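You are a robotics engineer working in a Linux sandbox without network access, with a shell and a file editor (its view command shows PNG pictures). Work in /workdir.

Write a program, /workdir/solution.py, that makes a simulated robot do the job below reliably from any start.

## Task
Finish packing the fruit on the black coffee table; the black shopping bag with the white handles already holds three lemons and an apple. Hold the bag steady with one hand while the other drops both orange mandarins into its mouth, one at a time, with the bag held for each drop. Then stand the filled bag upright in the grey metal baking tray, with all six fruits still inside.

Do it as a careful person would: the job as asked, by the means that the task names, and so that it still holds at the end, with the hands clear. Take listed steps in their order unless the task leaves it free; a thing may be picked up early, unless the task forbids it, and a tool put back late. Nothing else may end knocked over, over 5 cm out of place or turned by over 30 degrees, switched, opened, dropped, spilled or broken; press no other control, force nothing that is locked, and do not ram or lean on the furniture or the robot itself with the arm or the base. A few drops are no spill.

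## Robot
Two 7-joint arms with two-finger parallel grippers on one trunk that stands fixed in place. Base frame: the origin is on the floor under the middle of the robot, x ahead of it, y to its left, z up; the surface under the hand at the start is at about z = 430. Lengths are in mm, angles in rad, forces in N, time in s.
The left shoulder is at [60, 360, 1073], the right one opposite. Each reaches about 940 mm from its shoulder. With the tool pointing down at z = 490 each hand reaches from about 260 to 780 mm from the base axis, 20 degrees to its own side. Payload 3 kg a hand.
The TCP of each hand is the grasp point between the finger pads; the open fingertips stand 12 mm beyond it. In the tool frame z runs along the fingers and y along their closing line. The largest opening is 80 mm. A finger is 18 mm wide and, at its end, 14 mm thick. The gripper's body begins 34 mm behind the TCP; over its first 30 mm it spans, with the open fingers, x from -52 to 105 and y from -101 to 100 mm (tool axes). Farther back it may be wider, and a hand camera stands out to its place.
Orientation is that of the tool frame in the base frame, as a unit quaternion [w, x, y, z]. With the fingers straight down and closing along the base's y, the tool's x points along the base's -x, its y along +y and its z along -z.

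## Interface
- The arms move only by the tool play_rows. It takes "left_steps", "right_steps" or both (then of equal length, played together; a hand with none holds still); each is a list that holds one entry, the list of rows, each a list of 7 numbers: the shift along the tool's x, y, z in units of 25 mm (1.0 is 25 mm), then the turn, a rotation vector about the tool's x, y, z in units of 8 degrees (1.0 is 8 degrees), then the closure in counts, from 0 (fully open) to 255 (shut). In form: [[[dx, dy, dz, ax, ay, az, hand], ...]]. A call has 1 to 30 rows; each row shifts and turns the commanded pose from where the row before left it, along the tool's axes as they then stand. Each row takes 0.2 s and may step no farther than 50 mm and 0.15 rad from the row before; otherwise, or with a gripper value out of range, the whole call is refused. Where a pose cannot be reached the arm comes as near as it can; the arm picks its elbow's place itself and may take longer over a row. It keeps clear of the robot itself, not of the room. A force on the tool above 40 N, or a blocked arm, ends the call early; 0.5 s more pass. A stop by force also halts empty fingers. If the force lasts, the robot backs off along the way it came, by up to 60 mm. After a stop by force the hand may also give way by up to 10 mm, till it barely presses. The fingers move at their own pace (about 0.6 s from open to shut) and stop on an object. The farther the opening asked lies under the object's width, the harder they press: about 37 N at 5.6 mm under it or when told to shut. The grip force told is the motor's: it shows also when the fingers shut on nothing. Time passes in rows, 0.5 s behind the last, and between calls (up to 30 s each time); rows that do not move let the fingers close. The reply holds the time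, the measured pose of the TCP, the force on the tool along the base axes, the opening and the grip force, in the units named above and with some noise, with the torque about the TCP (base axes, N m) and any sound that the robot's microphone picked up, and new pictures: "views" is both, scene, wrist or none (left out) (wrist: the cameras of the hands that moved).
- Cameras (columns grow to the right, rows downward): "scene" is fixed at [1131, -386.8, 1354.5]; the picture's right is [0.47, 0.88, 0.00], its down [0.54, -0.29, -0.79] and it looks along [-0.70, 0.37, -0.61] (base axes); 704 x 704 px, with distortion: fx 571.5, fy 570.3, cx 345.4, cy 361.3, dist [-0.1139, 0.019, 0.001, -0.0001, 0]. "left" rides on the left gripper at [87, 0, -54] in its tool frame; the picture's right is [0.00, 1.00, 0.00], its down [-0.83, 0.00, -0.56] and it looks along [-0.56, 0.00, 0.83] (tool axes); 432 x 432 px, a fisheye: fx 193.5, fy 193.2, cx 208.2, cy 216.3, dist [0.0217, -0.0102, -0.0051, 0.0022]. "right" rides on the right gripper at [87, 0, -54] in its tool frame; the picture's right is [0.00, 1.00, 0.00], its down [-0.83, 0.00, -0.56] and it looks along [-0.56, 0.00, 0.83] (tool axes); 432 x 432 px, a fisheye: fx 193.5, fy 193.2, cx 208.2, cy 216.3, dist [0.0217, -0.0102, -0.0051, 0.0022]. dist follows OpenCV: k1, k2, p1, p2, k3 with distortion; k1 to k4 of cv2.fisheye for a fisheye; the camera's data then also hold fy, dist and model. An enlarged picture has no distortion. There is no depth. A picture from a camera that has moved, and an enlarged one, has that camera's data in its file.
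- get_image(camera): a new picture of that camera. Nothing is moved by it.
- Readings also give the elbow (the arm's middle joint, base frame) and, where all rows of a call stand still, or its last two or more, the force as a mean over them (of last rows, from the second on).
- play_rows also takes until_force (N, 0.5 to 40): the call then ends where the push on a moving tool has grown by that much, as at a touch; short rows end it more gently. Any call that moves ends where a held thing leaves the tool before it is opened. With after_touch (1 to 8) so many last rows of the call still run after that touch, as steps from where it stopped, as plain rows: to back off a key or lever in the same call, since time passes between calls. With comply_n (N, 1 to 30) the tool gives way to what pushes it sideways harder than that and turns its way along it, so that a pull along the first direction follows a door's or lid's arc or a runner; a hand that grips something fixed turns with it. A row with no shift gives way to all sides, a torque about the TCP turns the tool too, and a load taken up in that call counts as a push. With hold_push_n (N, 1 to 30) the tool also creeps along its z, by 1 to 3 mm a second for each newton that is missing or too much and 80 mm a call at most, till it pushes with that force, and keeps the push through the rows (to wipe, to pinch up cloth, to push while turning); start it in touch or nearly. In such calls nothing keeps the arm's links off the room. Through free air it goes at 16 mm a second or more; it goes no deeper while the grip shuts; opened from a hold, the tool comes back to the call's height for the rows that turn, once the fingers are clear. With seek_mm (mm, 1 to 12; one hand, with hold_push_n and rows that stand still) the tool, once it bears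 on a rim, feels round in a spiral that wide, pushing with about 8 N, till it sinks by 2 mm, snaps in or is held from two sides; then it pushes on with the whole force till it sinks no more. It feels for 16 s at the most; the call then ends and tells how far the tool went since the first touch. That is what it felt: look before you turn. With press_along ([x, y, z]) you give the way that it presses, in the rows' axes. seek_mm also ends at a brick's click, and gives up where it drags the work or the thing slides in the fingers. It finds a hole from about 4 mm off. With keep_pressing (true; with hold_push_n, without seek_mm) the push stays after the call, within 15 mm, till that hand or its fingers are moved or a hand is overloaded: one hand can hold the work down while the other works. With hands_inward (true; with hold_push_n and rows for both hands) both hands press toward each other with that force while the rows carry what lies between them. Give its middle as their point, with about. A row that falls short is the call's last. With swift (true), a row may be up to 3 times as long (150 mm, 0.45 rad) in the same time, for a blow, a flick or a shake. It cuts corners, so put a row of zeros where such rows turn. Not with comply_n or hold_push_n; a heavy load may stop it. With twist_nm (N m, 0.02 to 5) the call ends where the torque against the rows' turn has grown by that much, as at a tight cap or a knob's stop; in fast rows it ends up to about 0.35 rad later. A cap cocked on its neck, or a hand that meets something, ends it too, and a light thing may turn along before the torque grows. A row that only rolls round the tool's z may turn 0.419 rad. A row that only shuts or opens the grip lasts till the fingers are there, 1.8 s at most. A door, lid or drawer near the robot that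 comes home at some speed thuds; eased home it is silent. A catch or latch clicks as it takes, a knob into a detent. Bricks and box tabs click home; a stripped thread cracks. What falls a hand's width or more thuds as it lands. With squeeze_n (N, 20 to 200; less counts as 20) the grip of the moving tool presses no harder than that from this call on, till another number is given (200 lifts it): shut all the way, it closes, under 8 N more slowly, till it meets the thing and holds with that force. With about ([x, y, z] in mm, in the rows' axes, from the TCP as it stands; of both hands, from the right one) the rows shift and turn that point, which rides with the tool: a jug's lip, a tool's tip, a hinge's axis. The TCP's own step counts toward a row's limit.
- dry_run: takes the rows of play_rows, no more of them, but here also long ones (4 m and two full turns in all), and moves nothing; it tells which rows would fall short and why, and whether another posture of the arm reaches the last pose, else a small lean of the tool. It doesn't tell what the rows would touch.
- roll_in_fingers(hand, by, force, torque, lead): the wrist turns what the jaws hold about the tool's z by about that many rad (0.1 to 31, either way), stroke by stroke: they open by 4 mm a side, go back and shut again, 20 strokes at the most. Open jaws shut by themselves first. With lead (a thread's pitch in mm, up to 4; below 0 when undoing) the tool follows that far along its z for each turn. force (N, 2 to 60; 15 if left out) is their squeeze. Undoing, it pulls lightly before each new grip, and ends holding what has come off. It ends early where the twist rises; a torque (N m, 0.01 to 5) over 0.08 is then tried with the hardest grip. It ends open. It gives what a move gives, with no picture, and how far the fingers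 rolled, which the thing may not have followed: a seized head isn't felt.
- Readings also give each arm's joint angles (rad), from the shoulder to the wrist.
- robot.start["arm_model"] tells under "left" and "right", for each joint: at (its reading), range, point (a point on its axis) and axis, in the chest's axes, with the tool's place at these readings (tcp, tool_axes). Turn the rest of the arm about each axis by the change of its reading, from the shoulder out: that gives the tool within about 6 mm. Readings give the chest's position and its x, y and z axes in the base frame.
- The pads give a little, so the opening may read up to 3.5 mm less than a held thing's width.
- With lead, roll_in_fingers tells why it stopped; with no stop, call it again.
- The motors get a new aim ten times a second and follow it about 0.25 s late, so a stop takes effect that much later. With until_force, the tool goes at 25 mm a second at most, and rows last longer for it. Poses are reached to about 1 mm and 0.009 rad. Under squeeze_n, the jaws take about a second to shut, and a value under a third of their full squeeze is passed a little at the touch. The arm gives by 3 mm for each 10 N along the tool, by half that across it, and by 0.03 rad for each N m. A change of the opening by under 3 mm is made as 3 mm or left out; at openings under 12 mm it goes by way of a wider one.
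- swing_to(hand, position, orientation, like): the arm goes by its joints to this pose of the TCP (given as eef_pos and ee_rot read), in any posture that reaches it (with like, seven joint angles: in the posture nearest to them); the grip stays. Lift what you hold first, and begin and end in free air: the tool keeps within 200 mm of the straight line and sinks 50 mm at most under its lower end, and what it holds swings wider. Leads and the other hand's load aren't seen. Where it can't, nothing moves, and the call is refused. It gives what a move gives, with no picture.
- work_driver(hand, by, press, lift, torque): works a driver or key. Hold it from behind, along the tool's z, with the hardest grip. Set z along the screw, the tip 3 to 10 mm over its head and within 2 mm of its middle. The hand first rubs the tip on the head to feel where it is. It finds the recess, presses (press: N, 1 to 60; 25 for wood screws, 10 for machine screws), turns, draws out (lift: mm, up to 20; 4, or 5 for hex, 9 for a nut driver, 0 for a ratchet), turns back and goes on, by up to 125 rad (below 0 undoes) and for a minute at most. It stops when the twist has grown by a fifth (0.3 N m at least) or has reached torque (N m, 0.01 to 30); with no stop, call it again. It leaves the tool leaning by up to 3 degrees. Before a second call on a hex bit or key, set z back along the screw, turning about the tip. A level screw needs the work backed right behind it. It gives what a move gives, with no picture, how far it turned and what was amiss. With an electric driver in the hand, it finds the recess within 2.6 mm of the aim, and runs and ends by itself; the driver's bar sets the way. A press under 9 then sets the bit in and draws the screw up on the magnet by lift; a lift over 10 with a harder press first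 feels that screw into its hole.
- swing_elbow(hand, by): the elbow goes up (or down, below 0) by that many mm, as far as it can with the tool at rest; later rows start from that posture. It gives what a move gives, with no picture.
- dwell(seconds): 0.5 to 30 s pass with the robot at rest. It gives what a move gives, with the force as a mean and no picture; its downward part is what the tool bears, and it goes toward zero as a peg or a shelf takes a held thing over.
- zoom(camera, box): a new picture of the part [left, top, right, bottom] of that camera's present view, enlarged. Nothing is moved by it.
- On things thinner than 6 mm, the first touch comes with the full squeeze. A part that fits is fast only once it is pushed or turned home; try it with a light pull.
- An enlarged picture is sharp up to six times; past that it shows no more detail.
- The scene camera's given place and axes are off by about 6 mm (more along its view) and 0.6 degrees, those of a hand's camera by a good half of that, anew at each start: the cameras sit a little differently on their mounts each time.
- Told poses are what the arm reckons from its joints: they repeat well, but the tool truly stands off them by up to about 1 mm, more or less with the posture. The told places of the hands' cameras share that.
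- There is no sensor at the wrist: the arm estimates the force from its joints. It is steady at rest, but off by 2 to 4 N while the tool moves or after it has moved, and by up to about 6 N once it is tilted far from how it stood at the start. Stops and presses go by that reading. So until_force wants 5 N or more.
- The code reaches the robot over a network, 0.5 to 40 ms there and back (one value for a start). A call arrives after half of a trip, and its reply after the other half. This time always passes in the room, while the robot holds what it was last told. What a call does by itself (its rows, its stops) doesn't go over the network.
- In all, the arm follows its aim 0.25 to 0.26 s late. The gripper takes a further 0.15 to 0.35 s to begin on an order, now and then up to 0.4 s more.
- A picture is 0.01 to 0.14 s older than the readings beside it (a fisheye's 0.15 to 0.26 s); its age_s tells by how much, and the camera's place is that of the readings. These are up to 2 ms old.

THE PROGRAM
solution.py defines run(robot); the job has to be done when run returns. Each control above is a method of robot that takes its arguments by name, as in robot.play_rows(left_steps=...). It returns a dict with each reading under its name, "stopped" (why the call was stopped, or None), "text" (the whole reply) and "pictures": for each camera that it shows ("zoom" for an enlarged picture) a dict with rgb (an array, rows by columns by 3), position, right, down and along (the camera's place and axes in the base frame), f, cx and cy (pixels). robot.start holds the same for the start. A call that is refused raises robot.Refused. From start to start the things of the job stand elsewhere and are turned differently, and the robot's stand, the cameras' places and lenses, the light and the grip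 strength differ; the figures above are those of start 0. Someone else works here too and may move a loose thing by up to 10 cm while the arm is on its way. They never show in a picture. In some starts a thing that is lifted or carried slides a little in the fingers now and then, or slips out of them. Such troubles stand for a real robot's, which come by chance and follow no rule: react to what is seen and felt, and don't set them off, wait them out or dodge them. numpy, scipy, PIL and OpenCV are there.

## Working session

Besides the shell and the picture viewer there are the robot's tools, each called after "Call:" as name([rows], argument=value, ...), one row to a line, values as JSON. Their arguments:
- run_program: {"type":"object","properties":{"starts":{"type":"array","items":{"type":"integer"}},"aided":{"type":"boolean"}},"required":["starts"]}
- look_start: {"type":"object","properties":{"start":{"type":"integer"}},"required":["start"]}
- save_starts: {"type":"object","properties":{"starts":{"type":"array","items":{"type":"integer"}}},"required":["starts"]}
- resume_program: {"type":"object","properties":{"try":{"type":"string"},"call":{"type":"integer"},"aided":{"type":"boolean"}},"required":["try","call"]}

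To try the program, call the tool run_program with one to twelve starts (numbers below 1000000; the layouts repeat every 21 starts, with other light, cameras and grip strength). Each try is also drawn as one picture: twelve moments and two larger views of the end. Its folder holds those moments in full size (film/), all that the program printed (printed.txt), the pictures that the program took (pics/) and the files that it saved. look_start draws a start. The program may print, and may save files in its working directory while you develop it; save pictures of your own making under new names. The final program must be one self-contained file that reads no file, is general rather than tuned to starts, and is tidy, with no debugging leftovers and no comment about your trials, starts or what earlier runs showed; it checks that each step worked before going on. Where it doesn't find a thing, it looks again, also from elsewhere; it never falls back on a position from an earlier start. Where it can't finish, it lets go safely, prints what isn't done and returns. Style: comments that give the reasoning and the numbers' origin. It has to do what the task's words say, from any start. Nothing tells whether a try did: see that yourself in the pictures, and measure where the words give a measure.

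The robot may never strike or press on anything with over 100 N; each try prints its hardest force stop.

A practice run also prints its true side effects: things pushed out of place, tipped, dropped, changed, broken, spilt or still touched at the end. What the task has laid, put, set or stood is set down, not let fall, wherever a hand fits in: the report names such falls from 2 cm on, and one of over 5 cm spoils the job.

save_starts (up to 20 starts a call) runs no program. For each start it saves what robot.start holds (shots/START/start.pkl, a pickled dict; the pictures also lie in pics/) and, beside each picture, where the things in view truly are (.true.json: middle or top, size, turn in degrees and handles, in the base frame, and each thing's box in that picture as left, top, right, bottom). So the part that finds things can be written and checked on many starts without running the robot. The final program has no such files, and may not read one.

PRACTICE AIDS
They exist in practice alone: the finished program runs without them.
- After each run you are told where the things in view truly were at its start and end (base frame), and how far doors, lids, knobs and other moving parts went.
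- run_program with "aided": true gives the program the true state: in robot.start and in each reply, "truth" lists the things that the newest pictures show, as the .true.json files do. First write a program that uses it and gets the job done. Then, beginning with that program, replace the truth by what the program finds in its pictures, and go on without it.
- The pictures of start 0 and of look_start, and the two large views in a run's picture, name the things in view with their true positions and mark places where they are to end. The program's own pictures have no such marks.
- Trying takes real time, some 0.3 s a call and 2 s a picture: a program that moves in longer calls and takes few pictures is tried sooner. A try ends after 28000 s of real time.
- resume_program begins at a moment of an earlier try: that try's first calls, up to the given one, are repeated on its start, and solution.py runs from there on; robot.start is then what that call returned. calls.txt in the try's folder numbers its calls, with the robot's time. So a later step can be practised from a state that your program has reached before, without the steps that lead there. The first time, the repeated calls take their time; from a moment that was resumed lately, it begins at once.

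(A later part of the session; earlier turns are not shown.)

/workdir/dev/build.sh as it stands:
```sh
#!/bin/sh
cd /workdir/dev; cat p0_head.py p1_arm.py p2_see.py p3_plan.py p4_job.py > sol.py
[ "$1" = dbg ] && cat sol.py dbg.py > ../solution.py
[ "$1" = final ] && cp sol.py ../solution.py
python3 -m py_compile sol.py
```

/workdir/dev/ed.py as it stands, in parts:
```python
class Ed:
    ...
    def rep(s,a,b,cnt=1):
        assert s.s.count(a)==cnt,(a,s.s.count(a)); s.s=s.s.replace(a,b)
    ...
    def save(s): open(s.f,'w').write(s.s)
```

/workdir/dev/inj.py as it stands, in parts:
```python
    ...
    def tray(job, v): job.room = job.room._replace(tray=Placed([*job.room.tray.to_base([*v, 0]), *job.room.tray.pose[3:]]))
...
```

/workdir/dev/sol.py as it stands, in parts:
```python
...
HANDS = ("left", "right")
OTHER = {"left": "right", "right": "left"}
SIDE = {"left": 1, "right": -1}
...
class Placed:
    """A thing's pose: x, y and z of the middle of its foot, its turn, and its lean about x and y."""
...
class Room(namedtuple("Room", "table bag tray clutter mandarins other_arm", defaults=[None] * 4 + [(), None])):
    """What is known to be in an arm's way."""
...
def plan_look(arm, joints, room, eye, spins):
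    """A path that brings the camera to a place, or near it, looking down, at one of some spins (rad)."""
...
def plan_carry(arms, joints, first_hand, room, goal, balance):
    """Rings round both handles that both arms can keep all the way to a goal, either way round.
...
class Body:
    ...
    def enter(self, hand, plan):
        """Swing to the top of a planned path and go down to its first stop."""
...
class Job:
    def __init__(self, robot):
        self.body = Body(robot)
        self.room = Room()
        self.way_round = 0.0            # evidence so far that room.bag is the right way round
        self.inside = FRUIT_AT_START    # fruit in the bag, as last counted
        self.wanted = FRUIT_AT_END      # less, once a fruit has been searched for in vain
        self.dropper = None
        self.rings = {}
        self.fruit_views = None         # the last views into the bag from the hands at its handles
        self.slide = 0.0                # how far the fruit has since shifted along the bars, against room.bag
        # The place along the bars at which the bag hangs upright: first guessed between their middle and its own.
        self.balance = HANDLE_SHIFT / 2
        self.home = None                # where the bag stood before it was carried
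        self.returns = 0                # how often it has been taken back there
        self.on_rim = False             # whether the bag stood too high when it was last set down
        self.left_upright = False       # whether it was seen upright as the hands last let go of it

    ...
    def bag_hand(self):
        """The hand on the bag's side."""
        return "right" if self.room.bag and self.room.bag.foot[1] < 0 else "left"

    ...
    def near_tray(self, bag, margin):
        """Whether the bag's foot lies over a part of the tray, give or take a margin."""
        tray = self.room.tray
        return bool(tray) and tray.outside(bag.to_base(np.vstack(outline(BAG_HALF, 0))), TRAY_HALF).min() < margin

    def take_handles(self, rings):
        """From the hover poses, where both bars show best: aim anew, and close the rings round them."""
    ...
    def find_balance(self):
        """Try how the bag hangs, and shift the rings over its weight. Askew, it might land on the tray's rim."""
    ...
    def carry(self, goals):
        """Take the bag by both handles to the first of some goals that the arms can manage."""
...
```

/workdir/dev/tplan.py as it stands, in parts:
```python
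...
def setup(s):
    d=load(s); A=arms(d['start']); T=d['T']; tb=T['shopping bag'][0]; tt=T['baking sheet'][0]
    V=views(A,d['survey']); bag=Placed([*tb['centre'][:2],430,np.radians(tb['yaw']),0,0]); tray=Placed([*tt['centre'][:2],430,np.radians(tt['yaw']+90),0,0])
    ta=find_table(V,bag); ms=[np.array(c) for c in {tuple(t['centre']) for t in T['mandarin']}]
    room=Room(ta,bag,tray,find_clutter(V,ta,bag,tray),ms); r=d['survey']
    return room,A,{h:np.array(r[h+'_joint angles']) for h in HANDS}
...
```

```bash
cd /workdir/dev && sed -n 341,670p p4_job.py
```

```text
            plan = self.plan(plan_pick, hand, places[index], self.body.pose(hand)[2, :3])
            if plan and (not for_other_hand or self.can_pick(OTHER[hand], places[index], holder)):
                break
        else:
            raise Setback("there is no free place for the mandarin")
        self.body.enter(hand, plan)
        self.body.way_back[hand] = list(plan.path[-2::-1])
        self.body.move({hand: [moved(plan.path[-1], [0, 0, 15])]}, 20)
        self.body.follow({hand: [moved(plan.path[-1], [0, 0, -2])]}, 1.5, until_force=6)
        self.body.set_grip([hand], None)
        self.room = room._replace(mandarins=[*room.mandarins, places[index]])
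        self.body.retreat([hand])
        return places[index]

    def best_hold(self, holder):
        """The hold, on either long wall, that is easiest together with the other hand's drop."""
        arms, dropper = self.body.arms, OTHER[holder]
        best = np.inf, None
        for hold in filter(None, (self.plan(plan_hold, holder, wall) for wall in (-1, 1))):
            room = self.room._replace(other_arm=arms[holder].balls(hold.bottom))
            drop = plan_drop(arms[dropper], self.body.joints(dropper), room)
            if drop and hold.cost + drop.cost < best[0]:
                best = hold.cost + drop.cost, hold
        if not best[1]:
            raise Setback("one hand cannot hold the bag while the other reaches its mouth")
        return best[1]

    def holder_balls(self, holder):
        """The holding arm, as it holds the bag or is going to."""
        if self.body.load[holder] == "rim":
            return self.body.balls(holder)
        return self.body.arms[holder].balls(self.best_hold(holder).bottom)

    def can_pick(self, hand, mandarin, other_arm):
        room = self.room._replace(other_arm=other_arm)
        return plan_pick(self.body.arms[hand], self.body.joints(hand), room, mandarin) is not None

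    def next_mandarin(self):
        """A mandarin that the dropping hand gets at. If there is none, the holding hand first moves one over.

        Only one: the patch of table that both arms reach may have no room for two.
        """
        holder = OTHER[self.dropper]
        holding, shoulder = self.holder_balls(holder), self.body.arms[self.dropper].shoulder
        mandarins = sorted(self.room.mandarins, key=lambda place: np.linalg.norm(place - shoulder))
        for mandarin in mandarins:
            if self.can_pick(self.dropper, mandarin, holding):
                return mandarin
        self.release()
        self.park(self.dropper)
        self.pick(holder, mandarins[0])
        return self.put_down(holder)

    def hold(self, hand):
        plan = self.best_hold(hand)
        self.body.enter(hand, plan)
        # From here the fingers may hide the handles. They leave the wall 38 a side, and stop at a touch.
        self.see_bag(30, must_show=False)
        self.body.approach({hand: plan.path[-1]})
        _, views = self.see_bag(30)
        self.body.set_grip([hand], "rim")
        self.inside = max(count_fruit(views[HANDS.index(hand)], self.room.bag), self.inside)

    def drop(self, hand):
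        """Let the mandarin fall into the held bag; the holding hand's camera sees it arrive."""
        self.body.approach({hand: self.act(plan_drop, hand)})
        self.body.set_grip([hand], None)
        self.body.retreat([hand])
        before, self.inside = self.inside, count_fruit(self.body.view(OTHER[hand]), self.room.bag)
        if self.inside <= before:
            raise Setback("the mandarin does not show in the bag")

    def pack(self):
        self.dropper = dropper = self.dropper or OTHER[self.bag_hand()]
        holder = OTHER[dropper]
        if self.body.load[holder] == "mandarin":
            self.put_down(holder)
        while self.room.mandarins or self.body.load[dropper]:
            mandarin = None if self.body.load[dropper] else self.next_mandarin()
            if not self.body.load[holder]:
                self.hold(holder)
            if mandarin is not None:
                self.pick(dropper, mandarin)
            self.drop(dropper)
        self.release()

    # ---- the bag

    def measure_tray(self):
        """Fit the tray from straight above, with the camera both ways round so that its errors cancel."""
        tray, bag = self.room.tray, self.room.bag
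        hand = "left" if tray.foot[1] > 0 else "right"
        self.park(OTHER[hand])
        views = []
        for spin in wrap(tray.yaw, np.pi) + np.array([0, np.pi]):
            views += self.look_from(hand, tray.to_base([0, 0, 350]), [spin])
        for views in itertools.chain([views] if views else [], self.looks()):
            fit = find_tray(views, self.room)
            if good(fit, 20):
                self.room = self.room._replace(tray=mean_tray(views, fit.placed, bag))
                if np.linalg.norm((fit.placed.foot - tray.foot)[:2]) < 40:
                    return
                self.room = self.room._replace(clutter=find_clutter(views, *self.room[:3]))
                raise Setback("the tray is no longer where it was")
        raise Setback("cannot find the tray")

    def near_tray(self, bag, margin):
        """Whether the bag's foot lies over a part of the tray, give or take a margin."""
        tray = self.room.tray
        return bool(tray) and tray.outside(bag.to_base(np.vstack(outline(BAG_HALF, 0))), TRAY_HALF).min() < margin

    def take_handles(self, rings):
        """From the hover poses, where both bars show best: aim anew, and close the rings round them."""
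        from_above = self.room.bag
        bag, views = self.see_bag(20)
        self.note_bag(bag, views, at_handles=True)
        bag = self.room.bag
        if np.cos(bag.yaw - from_above.yaw) < 0:
            raise Setback("the bag stands the other way round")
        if not bag.lean:
            # Along the bars these slanted views are no better than the one from above, so both count alike.
            bag = bag.shifted(bag.to_own(from_above.to_base(TOP))[0] / 2)
        self.room, self.rings, self.fruit_views, self.slide = self.room._replace(bag=bag), rings, views, 0.0
        self.body.approach({hand: ring_poses(rings[hand], [bag], [0])[0] for hand in HANDS})
        # On the way down the handles come to hide half of the fruit, so a poorer match has to do.
        drift = self.track_fruit(bag, STANDING, 0.2)
        if max(abs(drift.x), abs(drift.y)) > 15:
            raise Setback("the bag is no longer where it was")
        self.body.set_grip(HANDS, "handle")

    def track_fruit(self, before, heights, least_match=0.35):
        """How the fruit has strayed from the planned way since the last look, with the bag at `before`."""
        pattern = fruit_pattern(self.fruit_views, before.shifted(self.slide))
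        self.fruit_views = self.body.views()
        drift = fruit_drift(pattern, self.fruit_views, self.room.bag.shifted(self.slide), heights)
        if drift.match < least_match:       # from one look to the next the same fruit matches by 0.6 or more
            raise Setback("the fruit does not show under the hands")
        return drift

    def move_bag(self, places, parts):
        """Take the bag through some places, at 50 mm/s: then it hardly swings and its fruit lies still."""
        before = self.room.bag
        self.body.move({hand: ring_poses(ring, places, parts) for hand, ring in self.rings.items()}, 10, 0.035)
        self.room = self.room._replace(bag=places[-1])
        drift = self.track_fruit(before, HANGING)
        if before.lean:
            return      # a lean is known to 2 deg only, which is 12 at the bag's foot
        # Shut fingers cannot tell whether they hold a bar, but the fruit shows whether the bag has come along.
        # In the rings it sinks by 6. With one handle out it tilts by 5 deg, which shifts its foot by 30.
        if drift.z < -18 or abs(drift.y) > 15:
            raise Setback("the bag is not where the hands are")
        self.slide += drift.x

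    def bag_in_rings(self):
        """The upright pose that puts the bars through the rings, wherever the hands have got to."""
        bars = np.array([backed_off(self.body.pose(hand), RING_DEPTH)[:, 3] for hand in HANDS])
        own = np.array([[self.rings[hand].along, self.rings[hand].side * HANDLE_Y, BAR_HEIGHT] for hand in HANDS])
        (x, y, _), (own_x, own_y, _) = bars[0] - bars[1], own[0] - own[1]
        yaw = self.room.bag.yaw + wrap(np.arctan2(y, x) - np.arctan2(own_y, own_x) - self.room.bag.yaw)
        return Placed([*(bars.mean(0) - turn("z", yaw) @ own.mean(0)), yaw, 0, 0])

    def set_down(self):
        """Lower the hands till the bag stands, with the bars loose in their rings."""
        ground = TABLE_Z + TRAY_FLOOR * self.near_tray(self.bag_in_rings(), 0)
        goals = {}
        for hand in HANDS:
            bar_z = backed_off(self.body.pose(hand), RING_DEPTH)[2, 3]
            goals[hand] = moved(self.body.pose(hand), [0, 0, min(ground + BAR_HEIGHT - bar_z, 0)])
        # A call also ends where the load leaves a hand, or where one of them meets a force. The other one
        # has to go on then: a bar that still hangs in it would stay hooked on the opened finger.
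        going = HANDS
        for _ in range(3):
            stopped = going and self.body.follow({hand: [goals[hand]] for hand in going}, 3, until_force=12)
            going = [hand for hand in going if stopped and not ("force" in stopped and f"{hand} hand" in stopped)]
        # The tray's rim stands 14 over its floor, and the rings take up 7 of that.
        self.on_rim = any(self.body.pose(hand)[2, 3] > goals[hand][2, 3] + 5 for hand in HANDS)
        bag = self.bag_in_rings()
        self.room = self.room._replace(bag=Placed([*bag.foot[:2], ground, bag.yaw, 0, 0]))

    def land(self):
        """Set the bag down, and take over how far it has slid along its bars. Gives that distance."""
        before = self.room.bag
        self.set_down()
        slide, self.slide = self.slide + self.track_fruit(before, STANDING).x, 0.0
        self.room = self.room._replace(bag=self.room.bag.shifted(slide))
        self.rings = {hand: ring._replace(along=ring.along - slide) for hand, ring in self.rings.items()}
        return abs(slide)

    def hop(self, goal, part):
        """Lift the bag just clear of the tray's rim and take it to a goal near by."""
        self.move_bag([self.room.bag.raised(28), goal.raised(28)], [part, part])

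    def find_balance(self):
        """Try how the bag hangs, and shift the rings over its weight. Askew, it might land on the tray's rim."""
        for _ in range(3):
            rings = self.rings
            self.hop(self.room.bag, 0)
            askew = self.slide
            self.land()
            # That much is made good as it lands and rights itself: the bars then slide through the rings.
            if abs(askew) < 17:
                break
            # Just lifted, its foot swings out twice as far as its weight lies off the rings.
            self.body.back_off(HANDS)
            self.take_handles({hand: ring._replace(along=np.clip(ring.along - askew / 2, *ON_BAR))
                               for hand, ring in rings.items()})
        self.balance = np.mean([ring.along for ring in self.rings.values()])

    def stand_in_tray(self):
        if not self.near_tray(self.room.bag, 0):
            self.home = self.room.bag
            self.measure_tray()
        goals = [Placed([*self.room.tray.foot[:2], TABLE_Z + TRAY_FLOOR, self.room.tray.yaw, 0, 0])]
        if self.near_tray(self.room.bag, 0) and self.home and self.returns < 2:
            # It has not come to stand right, and it hides the tray, which may have been moved.
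            # So it goes back, and the tray is measured anew.
            goals.insert(0, self.home)
            self.returns += 1
        self.carry(goals)

    def carry(self, goals):
        """Take the bag by both handles to the first of some goals that the arms can manage."""
        self.park(*HANDS)
        joints = {hand: self.body.joints(hand) for hand in HANDS}
        order = self.bag_hand(), OTHER[self.bag_hand()]
        carries = (plan_carry(self.body.arms, joints, order[0], self.room, goal, self.balance) for goal in goals)
        carry = next(filter(None, carries), None)
        if carry is None:
            raise Setback("the arms cannot carry the bag to the tray")
        for hand in order:
            self.body.enter(hand, carry.plans[hand])
        self.take_handles(carry.rings)
        if not self.near_tray(self.room.bag, 0):
            self.find_balance()
        _, way = plan_way(self.room, self.room.bag, carry.end)
        if not way:
            raise Setback("the bag has no free way")
        parts = np.linspace(0, 1, len(way))
        for stretch in (slice(0, 1), slice(1, 4), slice(4, 8), slice(8, None)):
            self.move_bag(way[stretch], parts[stretch])
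        miss = self.land()
        # The tray's floor leaves the bag 15 a side, and the places of both are known to about 4.
        # If it stands on the rim, the tray may have been moved; that takes a fresh look instead.
        for _ in range(2):
            if miss > 7 and not self.on_rim:
                self.hop(carry.end, 1)
                miss = self.land()
        self.release()

    def look_into_bag(self, views):
        """Count the fruit from straight above, which also shows the bag's place best."""
        hand = self.bag_hand()
        above = self.look_from(hand, self.room.bag.to_base([0, 0, BAR_HEIGHT + 130]))
        self.park(hand)
        fit = find_bag(views + above, self.room)
        if good(fit, 14) and not self.stands_in_tray():
            self.note_bag(fit.placed, views + above)
        if above:
            self.inside = count_fruit(above[0], self.room.bag)
        if self.inside < self.wanted:
            raise Setback("a fruit does not show in the bag")

    def stands_in_tray(self):
        """Whether the bag was left upright inside the tray's rim. Had the tray been moved, the bag would lean."""
        corners = np.vstack(outline(BAG_HALF, 0, 1))
        return self.left_upright and self.room.tray.outside(self.room.bag.to_base(corners), TRAY_HALF).max() < 0

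    def recover(self):
        """Bring the hands back up after a setback; a good grip on the standing bag or a fruit is kept."""
        if self.body.holding("handle"):
            self.set_down()
            self.release()
        if self.body.lost():
            self.body.set_grip(self.body.lost(), None)
        self.body.retreat([hand for hand in HANDS if self.body.load[hand] != "rim"])

    def advance(self):
        """Look at how things stand and do the next part. Gives whether there was nothing left to do."""
        self.recover()
        views = self.survey()
        if self.room.mandarins or self.body.holding("mandarin"):
            self.pack()
        elif self.body.holding("rim"):
            self.release()
        else:
            self.look_into_bag(views)
            if self.stands_in_tray():
                return True
            self.stand_in_tray()
        return False

    def let_go(self):
        """End with empty hands, clear of everything; one step's failing does not hold up the next."""
        steps = [self.recover, *(partial(self.put_down, hand, False) for hand in self.body.holding("mandarin")),
                 self.release, partial(self.park, *HANDS)]
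        for step in steps:
            try:
                step()
            except (Setback, self.body.robot.Refused) as setback:
                print("While letting go:", setback)


def run(robot):
    job = Job(robot)
    standing = False
    # Three rounds do it when all goes well: pack, carry, check.
    for _ in range(12):
        try:
            standing = job.advance()
        except (Setback, robot.Refused) as setback:
            print("Setback:", setback)
            job.body.shun_last_swing()
        if standing:
            break
    else:
        job.let_go()
        print("Not done: the bag has not been seen to stand upright in the tray.")
    if job.room.mandarins:
        print(f"Not done: {len(job.room.mandarins)} of the mandarins still lie on the table.")
    elif job.inside < FRUIT_AT_END:
        print(f"Not confirmed: {job.inside} of the {FRUIT_AT_END} fruits show in the bag; one may hide another.")
    elif standing:
        print("Done: the bag stands in the tray with all its fruit.")
```

```bash
cd /workdir/dev && cat t57.py; cat inj.py | head -80; grep -n -i "setback\|refus\|not done" ../runs/027_start17/printed.txt | cut -c1-260
```

```text
from tplan import *
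room,A,Q=setup(17); room=room._replace(mandarins=[])
Q={h:plan_look(A[h],Q[h],Room(),np.array([520,290*SIDE[h],1100.]),[0.]).top for h in HANDS}
home=room.bag
R=room._replace(bag=Placed([515.7,-351.9,434,np.radians(100.6),0,0]),tray=Placed([520.9,-359.2,430,np.radians(-76.6),0,0]))
for goal in (Placed([*R.tray.foot[:2],434,R.tray.yaw,0,0]),home):
  for bal in (-10,4.5,15):
    c=plan_carry(A,Q,'right',R,goal,bal); print(bal,c and ('%.1f'%c.cost,[np.array(c.rings[h]).astype(int).tolist() for h in HANDS]))
goal=Placed([*R.tray.foot[:2],434,np.radians(103.4),0,0]); _,way=plan_way(R,R.bag,goal)
for ls in (1,-1):
  for st in (0,-24,24):
    o=[ring_options(A[h],Q[h],h=='right',R,ls*SIDE[h],4.5+st*SIDE[h],[*way,goal]) for h in HANDS]
    print(ls,st,[len(x) for x in o],[x and round(x[0][0].cost,1) for x in o], o[0] and o[1] and max(gap_between(a[2],b[2]).min() for a in o[0] for b in o[1]))


# ---- dev: injected faults, keyed by layout (true bag place)
_run2 = run
def run(robot):
    t = [t for t in robot.start['truth'] if t['name'] == 'shopping bag'][0]
    faults = dict(FAULTS[tuple(int(round(v)) for v in t['centre'][:2])])
    def after(cls, name, key, fn, nth=1):
        f = getattr(cls, name); n = [0]
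        def w(self, *a, **k):
            r = f(self, *a, **k); n[0] += 1
            if key in faults and n[0] == nth:
                print('INJECT', key, faults[key]); fn(self, faults[key], *a)
            return r
        setattr(cls, name, w)
    def tray(job, v): job.room = job.room._replace(tray=Placed([*job.room.tray.to_base([*v, 0]), *job.room.tray.pose[3:]]))
    def bag(job, v, *a): job.room = job.room._replace(bag=Placed(job.room.bag.pose + [*v, 0, 0, 0, 0]))
    def mand(job, v, *a): job.room = job.room._replace(mandarins=[m + [*v, 0] for m in job.room.mandarins])
    def let(job, hand):
        job.body.robot.play_rows(**{hand + '_steps': [[[0] * 7] * 4]})
    after(Job, 'measure_tray', 'tray', tray)
    after(Job, 'survey', 'bag', bag)
    after(Job, 'survey', 'mand', mand)
    after(Job, 'measure_tray', 'bag2', bag)
    f = Job.move_bag
    def mb(job, places, parts):
        if 'ring' in faults and len(places) == 4:
            hand = faults.pop('ring'); print('INJECT ring', hand); f(job, places[:2], parts[:2]); let(job, hand); job.body.robot.play_rows(**{hand + '_steps': [[[0] * 6 + [255]] * 4]}); raise Setback('left the tool')
        return f(job, places, parts)
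    Job.move_bag = mb
    sg = Body.set_grip
    def set_grip(body, hands, load):
        sg(body, hands, load)
        if load == 'mandarin' and 'slip' in faults:
            h = faults.pop('slip'); print('INJECT slip', h); hand = hands[0]
            body.move({hand: [moved(body.pose(hand), [0, 0, h])]}, 25)
            body.robot.play_rows(**{hand + '_steps': [[[0] * 7] * 4]})
    Body.set_grip = set_grip
    _run2(robot)
FAULTS = {
    (491, 180): dict(tray=(40, 0), mand=(45, -30)),
    (440, 243): dict(tray=(0, -70), slip=60),
    (440, 224): dict(ring='right', bag=(-60, 20)),
    (499, 180): dict(tray=(-30, 25), bag2=(50, -50)),
    (691, -280): dict(ring='left'),
    (395, 180): dict(tray=(-35, 0)),
    (440, 314): dict(tray=(32, 20)),
}
1:Setback: it found no way there; nothing moved
3:Setback: it found no way there; nothing moved
4:Setback: it found no way there; nothing moved
5:Setback: it found no way there; nothing moved
6:Setback: the arms cannot carry the bag to the tray
7:Setback: the arms cannot carry the bag to the tray
8:Setback: the arms cannot carry the bag to the tray
9:Setback: the arms cannot carry the bag to the tray
10:Setback: the arms cannot carry the bag to the tray
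11:Setback: the arms cannot carry the bag to the tray
12:Not done: the bag has not been seen to stand upright in the tray.
```

```bash
cd /workdir/dev && cat dbg.py; cat lg.sh f.sh; cat ed.py; tail -60 ../runs/027_start17/printed.txt | cut -c1-240
```

```text
# ---- dev wrapper
import pickle, time as _time, traceback, inspect
_run = run
class _Proxy:
    def __init__(s, robot):
        s.r = robot; s.start = robot.start; s.Refused = robot.Refused; s.f = open('log.txt', 'w'); s.n = 0; s.last = dict(robot.start)
        s.views = []; s.job = None
    def log(s, *a):
        s.f.write(' '.join(str(x) for x in a) + '\n'); s.f.flush()
    def __getattr__(s, name):
        fn = getattr(s.r, name)
        def call(**kw):
            st = [f.function for f in inspect.stack(0)[1:9]]
            who = '<'.join(x for x in st if x not in ('follow', 'move', '_run', 'run', '_run_code', '_run_module_as_main', '<listcomp>', '<genexpr>', '<module>', 'w', 'call'))[:44]
            s.n += 1
            try: r = fn(**kw)
            except Exception as e:
                s.log(s.n, name, who, 'REFUSED', e); raise
            s.last.update(r)
            hands = [h for h in HANDS if h + '_steps' in kw or kw.get('hand') == h]
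            o = ''
            for h in hands:
                o += ' | %s %s w%.1f F%s' % (h[0], np.round(r[h + '_eef_pos']).astype(int).tolist(), r[h + '_gripper_width'], np.round(r[h + '_wrist_force']).astype(int).tolist())
                if name == 'swing_to': o += ' dq%.2f dp%.1f' % (np.abs(np.array(kw['like']) - r[h + '_joint angles']).max(), np.linalg.norm(np.array(kw['position']) - r[h + '_eef_pos']))
                if name == 'swing_to' or 'until_force' in kw: o += ' q' + str(np.round(r[h + '_joint angles'], 2).tolist())
            if 'heard' in r.get('text', ''): o += ' ' + r['text'][r['text'].index('heard'):][:30].split('\n')[0]
            if 'short by' in r.get('text', ''): o += ' SHORT ' + r['text'][r['text'].index('short by') - 30:][:60].split('\n')[0]
            if name == 'get_image':
                o += ' ' + kw['camera']
                for t in r.get('truth', []):
                    if t['name'] in ('shopping bag', 'baking sheet', 'mandarin'): o += ' %s%s' % (t['name'][0], [int(v) for v in t['centre']] + [int(t['yaw']), int(t['tilt'])])
                s.views.append((s.n, who, dict(s.last, pictures={kw['camera']: r['pictures'][kw['camera']]}), dict(s.job.body.load) if s.job else None, s.job.room._replace(clutter=None) if s.job else None))
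            s.log(s.n, 't%.0f' % s.last['clock'], name[:5], who, o, 'STOP ' + r['stopped'] if r.get('stopped') else '')
            return r
        return call
def _p(x):
    return None if x is None else [round(float(v), 1) for v in (*x.foot, np.degrees(x.yaw), np.degrees(x.lean))]
def run(robot):
    P = _Proxy(robot); g = globals(); t0 = _time.process_time()
    init = Job.__init__
    def ini(self, r): init(self, r); P.job = self
    Job.__init__ = ini
    def wrapf(name, show):
        f = g[name]
        def w(*a, **k):
            r = f(*a, **k); P.log('    ', name, show(r, a)); return r
        g[name] = w
    for n in ('find_bag', 'find_tray'): wrapf(n, lambda r, a: (_p(r.placed), round(float(r.share), 2), int(r.visible)))
    def wrapm(name, show):
        f = getattr(Job, name)
        def w(*a, **k):
            r = f(*a, **k); P.log('    ', name, show(r, a)); return r
        setattr(Job, name, w)
    wrapf('fruit_drift', lambda r, a: np.round(r, 2).tolist())
    wrapm('note_bag', lambda r, a: (_p(a[0].room.bag), round(float(a[0].way_round), 1), _p(a[0].room.tray)))
    wrapf('find_mandarins', lambda r, a: [np.round(m[:2]).tolist() for m in r])
    wrapf('centre_fruit', lambda r, a: None if r is None else np.round(r[:2], 1).tolist())
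    for n in ('plan_pick', 'plan_drop', 'plan_hold'): wrapf(n, lambda r, a: r and (round(float(r.cost), 1), np.round(a[2].bag.to_own(r.path[-1][:, 3])).tolist()))
    wrapf('plan_carry', lambda r, a: r and (round(float(r.cost), 1), _p(r.end), [np.array(x).tolist() for x in r.rings.values()]))
    for n in ('count_fruit',):
        if n in g: wrapf(n, lambda r, a: r)
    S = Setback.__init__
    def si(self, *a): S(self, *a); P.log('SETBACK', *a)
    Setback.__init__ = si
    try: _run(P)
    except Exception:
        P.log(traceback.format_exc()); print(traceback.format_exc()[-600:])
    P.log('cpu %.0f' % (_time.process_time() - t0))
    pickle.dump([(n, who, {k: v for k, v in r.items() if k not in ('arm_model', 'text')}, load, room and [x.pose if x else None for x in room[:3]]) for n, who, r, load, room in P.views], open('views.pkl', 'wb'))
#!/bin/sh
sed -E 's/ m\[[^]]*\]//g; s/ q\[[^]]*\]//g' /workdir/runs/$1/log.txt | grep -v centre_fruit | cut -c1-175
#!/bin/sh
./lg.sh $1 | awk '!/plan_pick|plan_hold|plan_drop/' | sed -n '/plan_carry/,$p' | grep -vE "look_from|go_aside|get_i.* right|view<looks|find_mand|approach|set_grip| enter" | sed -E 's/ w[0-9.]+ F/F/g; s/<stand_in[a-z_<]*//; s/view<views<//; s/ get_i / /; s/ play_ / /; s/\.0([],])/\1/g' | cut -c1-140
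class Ed:
    def __init__(s,f): s.f=f; s.s=open(f).read()
    def rep(s,a,b,cnt=1):
        assert s.s.count(a)==cnt,(a,s.s.count(a)); s.s=s.s.replace(a,b)
    def between(s,a,b,new):
        i=s.s.index(a); j=s.s.index(b,i); s.s=s.s[:i]+new+s.s[j:]
    def save(s): open(s.f,'w').write(s.s)
Setback: it found no way there; nothing moved
INJECT tray (-35, 0)
Setback: it found no way there; nothing moved
Setback: it found no way there; nothing moved
Setback: it found no way there; nothing moved
Setback: the arms cannot carry the bag to the tray
Setback: the arms cannot carry the bag to the tray
Setback: the arms cannot carry the bag to the tray
Setback: the arms cannot carry the bag to the tray
Setback: the arms cannot carry the bag to the tray
Setback: the arms cannot carry the bag to the tray
Not done: the bag has not been seen to stand upright in the tray.
```

```bash
cd /workdir/dev && grep -n -B6 -A1 REFUSED ../runs/027_start17/log.txt | grep -v "centre_fruit\|find_mand" | cut -c1-230 | head -70; grep -l REFUSED ../runs/02*/log.txt
```

```text
39-18 t30 play_ approach<pick<pack<advance  | r [358, -28, 457] w80.0 F[-1, 0, 0] q[0.39, 1.44, 0.28, 1.91, -0.02, -0.18, -1.63] 
40-19 t30 get_i view<see_mandarin<pick<pack<advance  right s[395, 180, 619, 0, 0] m[588, 19, 454, -173, 0] m[353, -29, 454, -109, 0] b[529, -365, 439, 15, 0] 
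42-20 t32 play_ set_grip<set_grip<pick<pack<advance  | r [357, -28, 457] w55.8 F[-1, 0, -1] 
43-21 t37 play_ retreat<pick<pack<advance  | r [371, -51, 929] w55.4 F[2, 0, -2] 
44-     plan_drop (3.5, [-42.0, -25.0, 346.0])
45:22 swing_to enter<act<drop<pack<advance REFUSED it found no way there; nothing moved
46-23 t41 swing enter<go_aside<park<looks<survey<advance  | r [565, -290, 1008] w55.4 F[1, 0, -2] dq0.01 dp0.2 q[0.08, 0.29, 0.04, 1.8, 0.05, 1.6, 0.1] 
--
177-     note_bag ([518.4, -355.4, 434.0, 101.8, 0.0], 42.2, [521.7, -330.6, 433.7, -74.8, 0.0])
178-     count_fruit 6
179-114 t187 swing enter<go_aside<park<carry<stand_in_tray<adva  | l [565, 290, 1008] w80.0 F[-2, 1, 1] dq0.01 dp0.5 q[0.09, 0.3, 0.02, 1.8, 0.05, 1.6, 0.1] 
180-     plan_carry (11.2, [397.5, 177.8, 430.0, 0.2, 0.0], [[1.0, 6.5, 1.0, 30.0, 18.0, 0.0, 9.0], [-1.0, 6.5, 0.0, 15.0, 0.0, 30.0, 0.0]])
181-115 t195 swing enter<carry<stand_in_tray<advance  | r [663, -319, 930] w79.6 F[-1, 0, -1] dq0.03 dp0.4 q[-0.28, 0.5, 0.41, 1.74, -0.23, 1.2, -1.55] 
182-116 t196 play_ enter<carry<stand_in_tray<advance  | r [662, -318, 883] w79.6 F[1, 2, 0] 
183:117 swing_to enter<carry<stand_in_tray<advance REFUSED it found no way there; nothing moved
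184-118 t197 play_ retreat<recover<advance  | r [663, -319, 929] w79.6 F[1, -1, -2] 
--
196-     find_bag ([508.1, -336.0, 442.2, 101.1, 4.2], 0.96, 24)
197-     note_bag ([517.5, -355.9, 434.0, 101.7, 0.0], 53.0, [521.7, -330.6, 433.7, -74.8, 0.0])
198-     count_fruit 6
199-     plan_carry (11.2, [397.5, 177.8, 430.0, 0.2, 0.0], [[1.0, 6.5, 1.0, 30.0, 18.0, 0.0, 9.0], [-1.0, 6.5, 0.0, 15.0, 0.0, 30.0, 0.0]])
200-127 t213 swing enter<carry<stand_in_tray<advance  | r [662, -320, 930] w79.6 F[0, -1, -2] dq0.02 dp0.6 q[-0.29, 0.5, 0.42, 1.75, -0.24, 1.2, -1.55] 
201-128 t214 play_ enter<carry<stand_in_tray<advance  | r [661, -318, 884] w79.6 F[0, 0, 0] 
202:129 swing_to enter<carry<stand_in_tray<advance REFUSED it found no way there; nothing moved
203-130 t215 play_ retreat<recover<advance  | r [662, -320, 930] w79.6 F[0, 0, -2] 
--
215-     find_bag ([503.0, -333.4, 440.4, 101.4, 5.0], 1.0, 24)
216-     note_bag ([517.6, -355.5, 434.0, 101.8, 0.0], 63.5, [521.7, -330.6, 433.7, -74.8, 0.0])
217-     count_fruit 6
218-     plan_carry (10.8, [521.7, -330.6, 434.0, 105.2, 0.0], [[1.0, 6.5, 1.0, 30.0, 18.0, 15.0, 9.0], [-1.0, 6.5, 1.0, 15.0, 0.0, 15.0, 0.0]])
219-139 t232 swing enter<carry<stand_in_tray<advance  | r [662, -319, 931] w79.6 F[1, 0, 0] dq0.04 dp0.7 q[-0.27, 0.5, 0.4, 1.75, -0.22, 1.2, 1.58] 
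220-140 t232 play_ enter<carry<stand_in_tray<advance  | r [662, -319, 883] w79.6 F[1, 0, 0] 
221:141 swing_to enter<carry<stand_in_tray<advance REFUSED it found no way there; nothing moved
222-142 t233 play_ retreat<recover<advance  | r [661, -319, 930] w79.6 F[1, 0, 0] 
../runs/020_start12/log.txt
../runs/021_start80/log.txt
../runs/023_start122/log.txt
../runs/024_start166/log.txt
../runs/026_start17/log.txt
../runs/027_start17/log.txt
```

```bash
cd /workdir/dev && cp sol.py old/sol_e57.py && cat > e58.py <<'EOF'
from ed import Ed
e=Ed('p4_job.py')
e.rep("""        self.returns = 0                # how often it has been taken back there
""","""        self.trips = 0                  # how often it has been carried from there
        self.false_starts = 0           # carries in a row in which the hands did not get to the handles
""")
e.rep("self.home and self.returns < 2:","self.home and self.trips < 3:")
e.rep("""            goals.insert(0, self.home)
            self.returns += 1
""","""            goals.insert(0, self.home)
""")
e.rep("""        order = self.bag_hand(), OTHER[self.bag_hand()]
""","""        # The first arm may bar the second one's way in; then they try it the other way round.
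        order = (self.bag_hand(), OTHER[self.bag_hand()])[::-1 if self.false_starts % 2 else 1]
        self.false_starts += 1
""")
e.rep("""            self.body.enter(hand, carry.plans[hand])
        self.take_handles(carry.rings)
        if not self.near_tray(self.room.bag, 0):
            self.find_balance()
""","""            self.body.enter(hand, carry.plans[hand])
        self.false_starts = 0
        self.take_handles(carry.rings)
        if not self.near_tray(self.room.bag, 0):
            self.find_balance()
            self.trips += 1
""")
e.save()
EOF
python3 e58.py && ./build.sh && cat > t58.py <<'EOF'
from tplan import *
room,A,Q=setup(17); room=room._replace(mandarins=[])
Q={h:plan_look(A[h],Q[h],Room(),np.array([520,290*SIDE[h],1100.]),[0.]).top for h in HANDS}
home=room.bag
R=room._replace(bag=Placed([518.4,-355.4,434,np.radians(101.8),0,0]),tray=Placed([521.7,-330.6,430,np.radians(-74.8),0,0]))
for goal in (home,Placed([*R.tray.foot[:2],434,R.tray.yaw,0,0])):
  for first in HANDS:
    c=plan_carry(A,Q,first,R,goal,6.5); print(first,c and ('%.1f'%c.cost,[np.array(c.rings[h]).astype(int).tolist() for h in HANDS]))
EOF
python3 t58.py; awk 'length>120' sol.py | wc -l; python3 -m pyflakes sol.py 2>&1 | head
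```

```text
left ('11.3', [[1, 6, 1, 30, 18, 0, 9], [-1, 6, 0, 15, 0, 30, 0]])
right ('11.2', [[1, 6, 1, 30, 18, 0, 9], [-1, 6, 0, 15, 0, 30, 0]])
left ('10.8', [[1, 6, 1, 30, 18, 15, 9], [-1, 6, 1, 15, 0, 15, 0]])
right ('10.7', [[1, 6, 1, 30, 18, 15, 9], [-1, 6, 1, 15, 0, 15, 0]])
0
python3.13: No module named pyflakes
```

```bash
cd /workdir/dev && cat sol.py dbg.py inj.py > ../solution.py
```

```text
(no output)
```

Call:
run_program(starts=[17], aided=true)

```text
start 17: the program ran to its end; ended at 328 s after 180 calls; force stops 0; side effects: none; picture: runs/028_start17/film.png
truly, at the start (base frame, mm): shopping bag middle [395.0, 180.0, 619.0], turned 0.0 degrees; mandarin middle [588.0, 19.0, 454.0], turned -173.0 degrees; mandarin middle [353.0, -29.0, 454.0], turned -109.0 degrees; baking sheet middle [529.0, -365.0, 439.0], turned 15.0 degrees
truly, at the end (base frame, mm): shopping bag middle [517.0, -341.0, 631.0], turned 100.0 degrees; mandarin middle [541.0, -311.0, 471.0], turned 112.0 degrees; mandarin middle [464.0, -312.0, 474.0], turned 85.0 degrees; baking sheet middle [529.0, -365.0, 439.0], turned 15.0 degrees
Setback: it found no way there; nothing moved
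INJECT tray (-35, 0)
Setback: the arms cannot carry the bag to the tray
Setback: the arms cannot carry the bag to the tray
Setback: the arms cannot carry the bag to the tray
Setback: the arms cannot carry the bag to the tray
Setback: the arms cannot carry the bag to the tray
Setback: the arms cannot carry the bag to the tray
Setback: the arms cannot carry the bag to the tray
Setback: the arms cannot carry the bag to the tray
Setback: the arms cannot carry the bag to the tray
Not done: the bag has not been seen to stand upright in the tray.
```

```bash
cd /workdir/dev && ./build.sh final; ./f.sh 028_start17 | head -70
```

```text
     plan_carry (7.3, [522.6, -330.7, 434, 104.9, 0], [[1, 4.5, 1, -15, 0, 15, 9], [-1, 4.5, 0, 30, 0, 15, 0]])
72 t135 see_bag<take_handles<carry<stand_  left s[396, 181, 619, 0, 0] b[529, -365, 439, 15, 0] 
     find_bag ([401.4, 189.8, 427.4, -0.4, 1.8], 0.88, 24)
     note_bag ([395.9, 182.2, 430, -0.3, 0], 27.4, [522.6, -330.7, 433.5, -75.1, 0])
76 t140 track_fruit<take_handles<carry<st  left s[396, 181, 619, 0, 0] b[529, -365, 439, 15, 0] 
     fruit_drift [0.87, 0, 0, 0]
79 t145 move_bag<mb<hop<find_balance<carry  | l [402, 316, 809]F[-2, 1, -3] | r [400, 65, 811]F[1, -1, -7] 
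80 t145 track_fruit<move_bag<mb<hop<find_  left s[392, 182, 641, 0, 1] b[529, -365, 439, 15, 0] 
     fruit_drift [0.97, -10, 2, -5]
82 t147 set_down<land<find_balance<carry  | l [403, 315, 784]F[1, 1, 2] | r [401, 65, 785]F[-1, 0, -2] 
83 t147 track_fruit<land<find_balance<car  left s[394, 182, 619, 0, 0] b[529, -365, 439, 15, 0] 
     fruit_drift [0.98, 6, -2, 5]
85 t148 move_bag<mb<carry  | l [402, 316, 813]F[-3, -1, -3] | r [401, 64, 816]F[0, 2, -8] 
86 t148 track_fruit<move_bag<mb<carry<sta  left s[393, 182, 645, 0, 0] b[529, -365, 439, 15, 0] 
     fruit_drift [0.99, -2, 0, -5]
88 t153 move_bag<mb<carry  | l [372, 143, 816]F[-3, 1, -3] | r [502, -70, 816]F[2, 0, -6] 
89 t153 track_fruit<move_bag<mb<carry<sta  left s[427, 25, 648, 32, 2] b[529, -365, 439, 15, 0] 
     fruit_drift [0.93, -12, 0, 0]
91 t160 move_bag<mb<carry  | l [366, -134, 814]F[0, 0, -3] | r [602, -203, 816]F[0, -1, -4] 
92 t160 track_fruit<move_bag<mb<carry<sta  left s[482, -183, 647, 74, 2] b[529, -365, 439, 15, 0] 
     fruit_drift [0.9, 0, -2, 0]
94 t165 move_bag<mb<carry  | l [403, -357, 817]F[-2, 1, -5] | r [639, -291, 815]F[0, -1, -5] 
95 t165 track_fruit<move_bag<mb<carry<sta  left s[523, -338, 649, 106, 2] b[529, -365, 439, 15, 0] 
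     fruit_drift [0.88, 0, 2, 5]
97 t168 set_down<land<carry  | l [402, -358, 795]F[-3, -1, 3] | r [639, -290, 792]F[0, 0, 1] STOP stopped in row 11 (left hand): the fo
98 t169 set_down<land<carry  | r [639, -291, 790]F[0, 0, 0] STOP stopped in row 3 (right hand): the force on the tool changed by as much as 
99 t169 track_fruit<land<carry  left s[517, -341, 630, 100, 4] b[529, -365, 439, 15, 0] 
     fruit_drift [0.53, 10, 6, 15]
102 t173 back_off<release<carry  | l [374, -349, 889]F[0, 0, 0] | r [663, -285, 888]F[1, -1, -1] 
103 t173 see_bag<release<carry  left s[517, -341, 631, 100, 4] b[529, -365, 439, 15, 0] 
     find_bag ([514.9, -336.7, 438.2, 99.8, 2.6], 0.96, 24)
     note_bag ([514.9, -336.7, 438.2, 99.8, 2.6], 33.1, [522.6, -330.7, 433.5, -75.1, 0])
105 t175 retreat<release<carry  | l [374, -348, 930]F[-2, 1, 1] | r [662, -284, 929]F[0, 0, 0] 
     find_bag ([505.4, -334.2, 443.7, 99.7, 3.4], 0.92, 24)
     note_bag ([513.9, -350.8, 434, 100, 0], 37.7, [522.6, -330.7, 433.5, -75.1, 0])
     find_bag ([503.6, -330.1, 442.4, 99.6, 4.4], 1, 24)
     note_bag ([514.8, -350.1, 434, 100.1, 0], 42.1, [522.6, -330.7, 433.5, -75.1, 0])
     count_fruit 6
     plan_carry None
     plan_carry None
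SETBACK the arms cannot carry the bag to the tray
     find_bag ([509.6, -336.6, 444.2, 99.9, 2.7], 0.96, 24)
     note_bag ([514.5, -350.6, 434, 99.9, 0], 46.7, [522.6, -330.7, 433.5, -75.1, 0])
     find_bag ([504.9, -331.5, 442.3, 99.8, 3.9], 1, 24)
     note_bag ([515.5, -349.8, 434, 99.8, 0], 52.3, [522.6, -330.7, 433.5, -75.1, 0])
     count_fruit 6
     plan_carry None
     plan_carry None
SETBACK the arms cannot carry the bag to the tray
     find_bag ([512.2, -339.3, 444.4, 99.9, 2], 1, 24)
     note_bag ([514.4, -350.1, 434, 99.9, 0], 56.9, [522.6, -330.7, 433.5, -75.1, 0])
     find_bag ([503.5, -329.9, 441.7, 99.2, 4.4], 1, 24)
     note_bag ([515.2, -349.6, 434, 99.7, 0], 62.8, [522.6, -330.7, 433.5, -75.1, 0])
     count_fruit 6
     plan_carry None
     plan_carry None
SETBACK the arms cannot carry the bag to the tray
     find_bag ([507.3, -336.4, 444.2, 99.5, 2.8], 0.92, 24)
     note_bag ([514.1, -349.9, 434, 99.9, 0], 67.4, [522.6, -330.7, 433.5, -75.1, 0])
     find_bag ([506.9, -331.6, 442.2, 99.5, 3.8], 1, 24)
     note_bag ([515.5, -349.7, 434, 99.9, 0], 72.7, [522.6, -330.7, 433.5, -75.1, 0])
     count_fruit 6
     plan_carry None
     plan_carry None
SETBACK the arms cannot carry the bag to the tray
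     find_bag ([510.3, -340.7, 442.8, 99.7, 2.1], 0.88, 24)
     note_bag ([514.2, -351, 434, 99.8, 0], 77.3, [522.6, -330.7, 433.5, -75.1, 0])
     find_bag ([511.2, -320.4, 444.8, 99.8, 5], 0.96, 24)
     note_bag ([516, -347.7, 434, 99.6, 0], 83.9, [522.6, -330.7, 433.5, -75.1, 0])
     count_fruit 6
```

```bash
cd /workdir/dev && ./build.sh final && cmp sol.py ../solution.py && grep -c truth ../solution.py; cp sol.py old/sol_e58.py
```

```text
0
```

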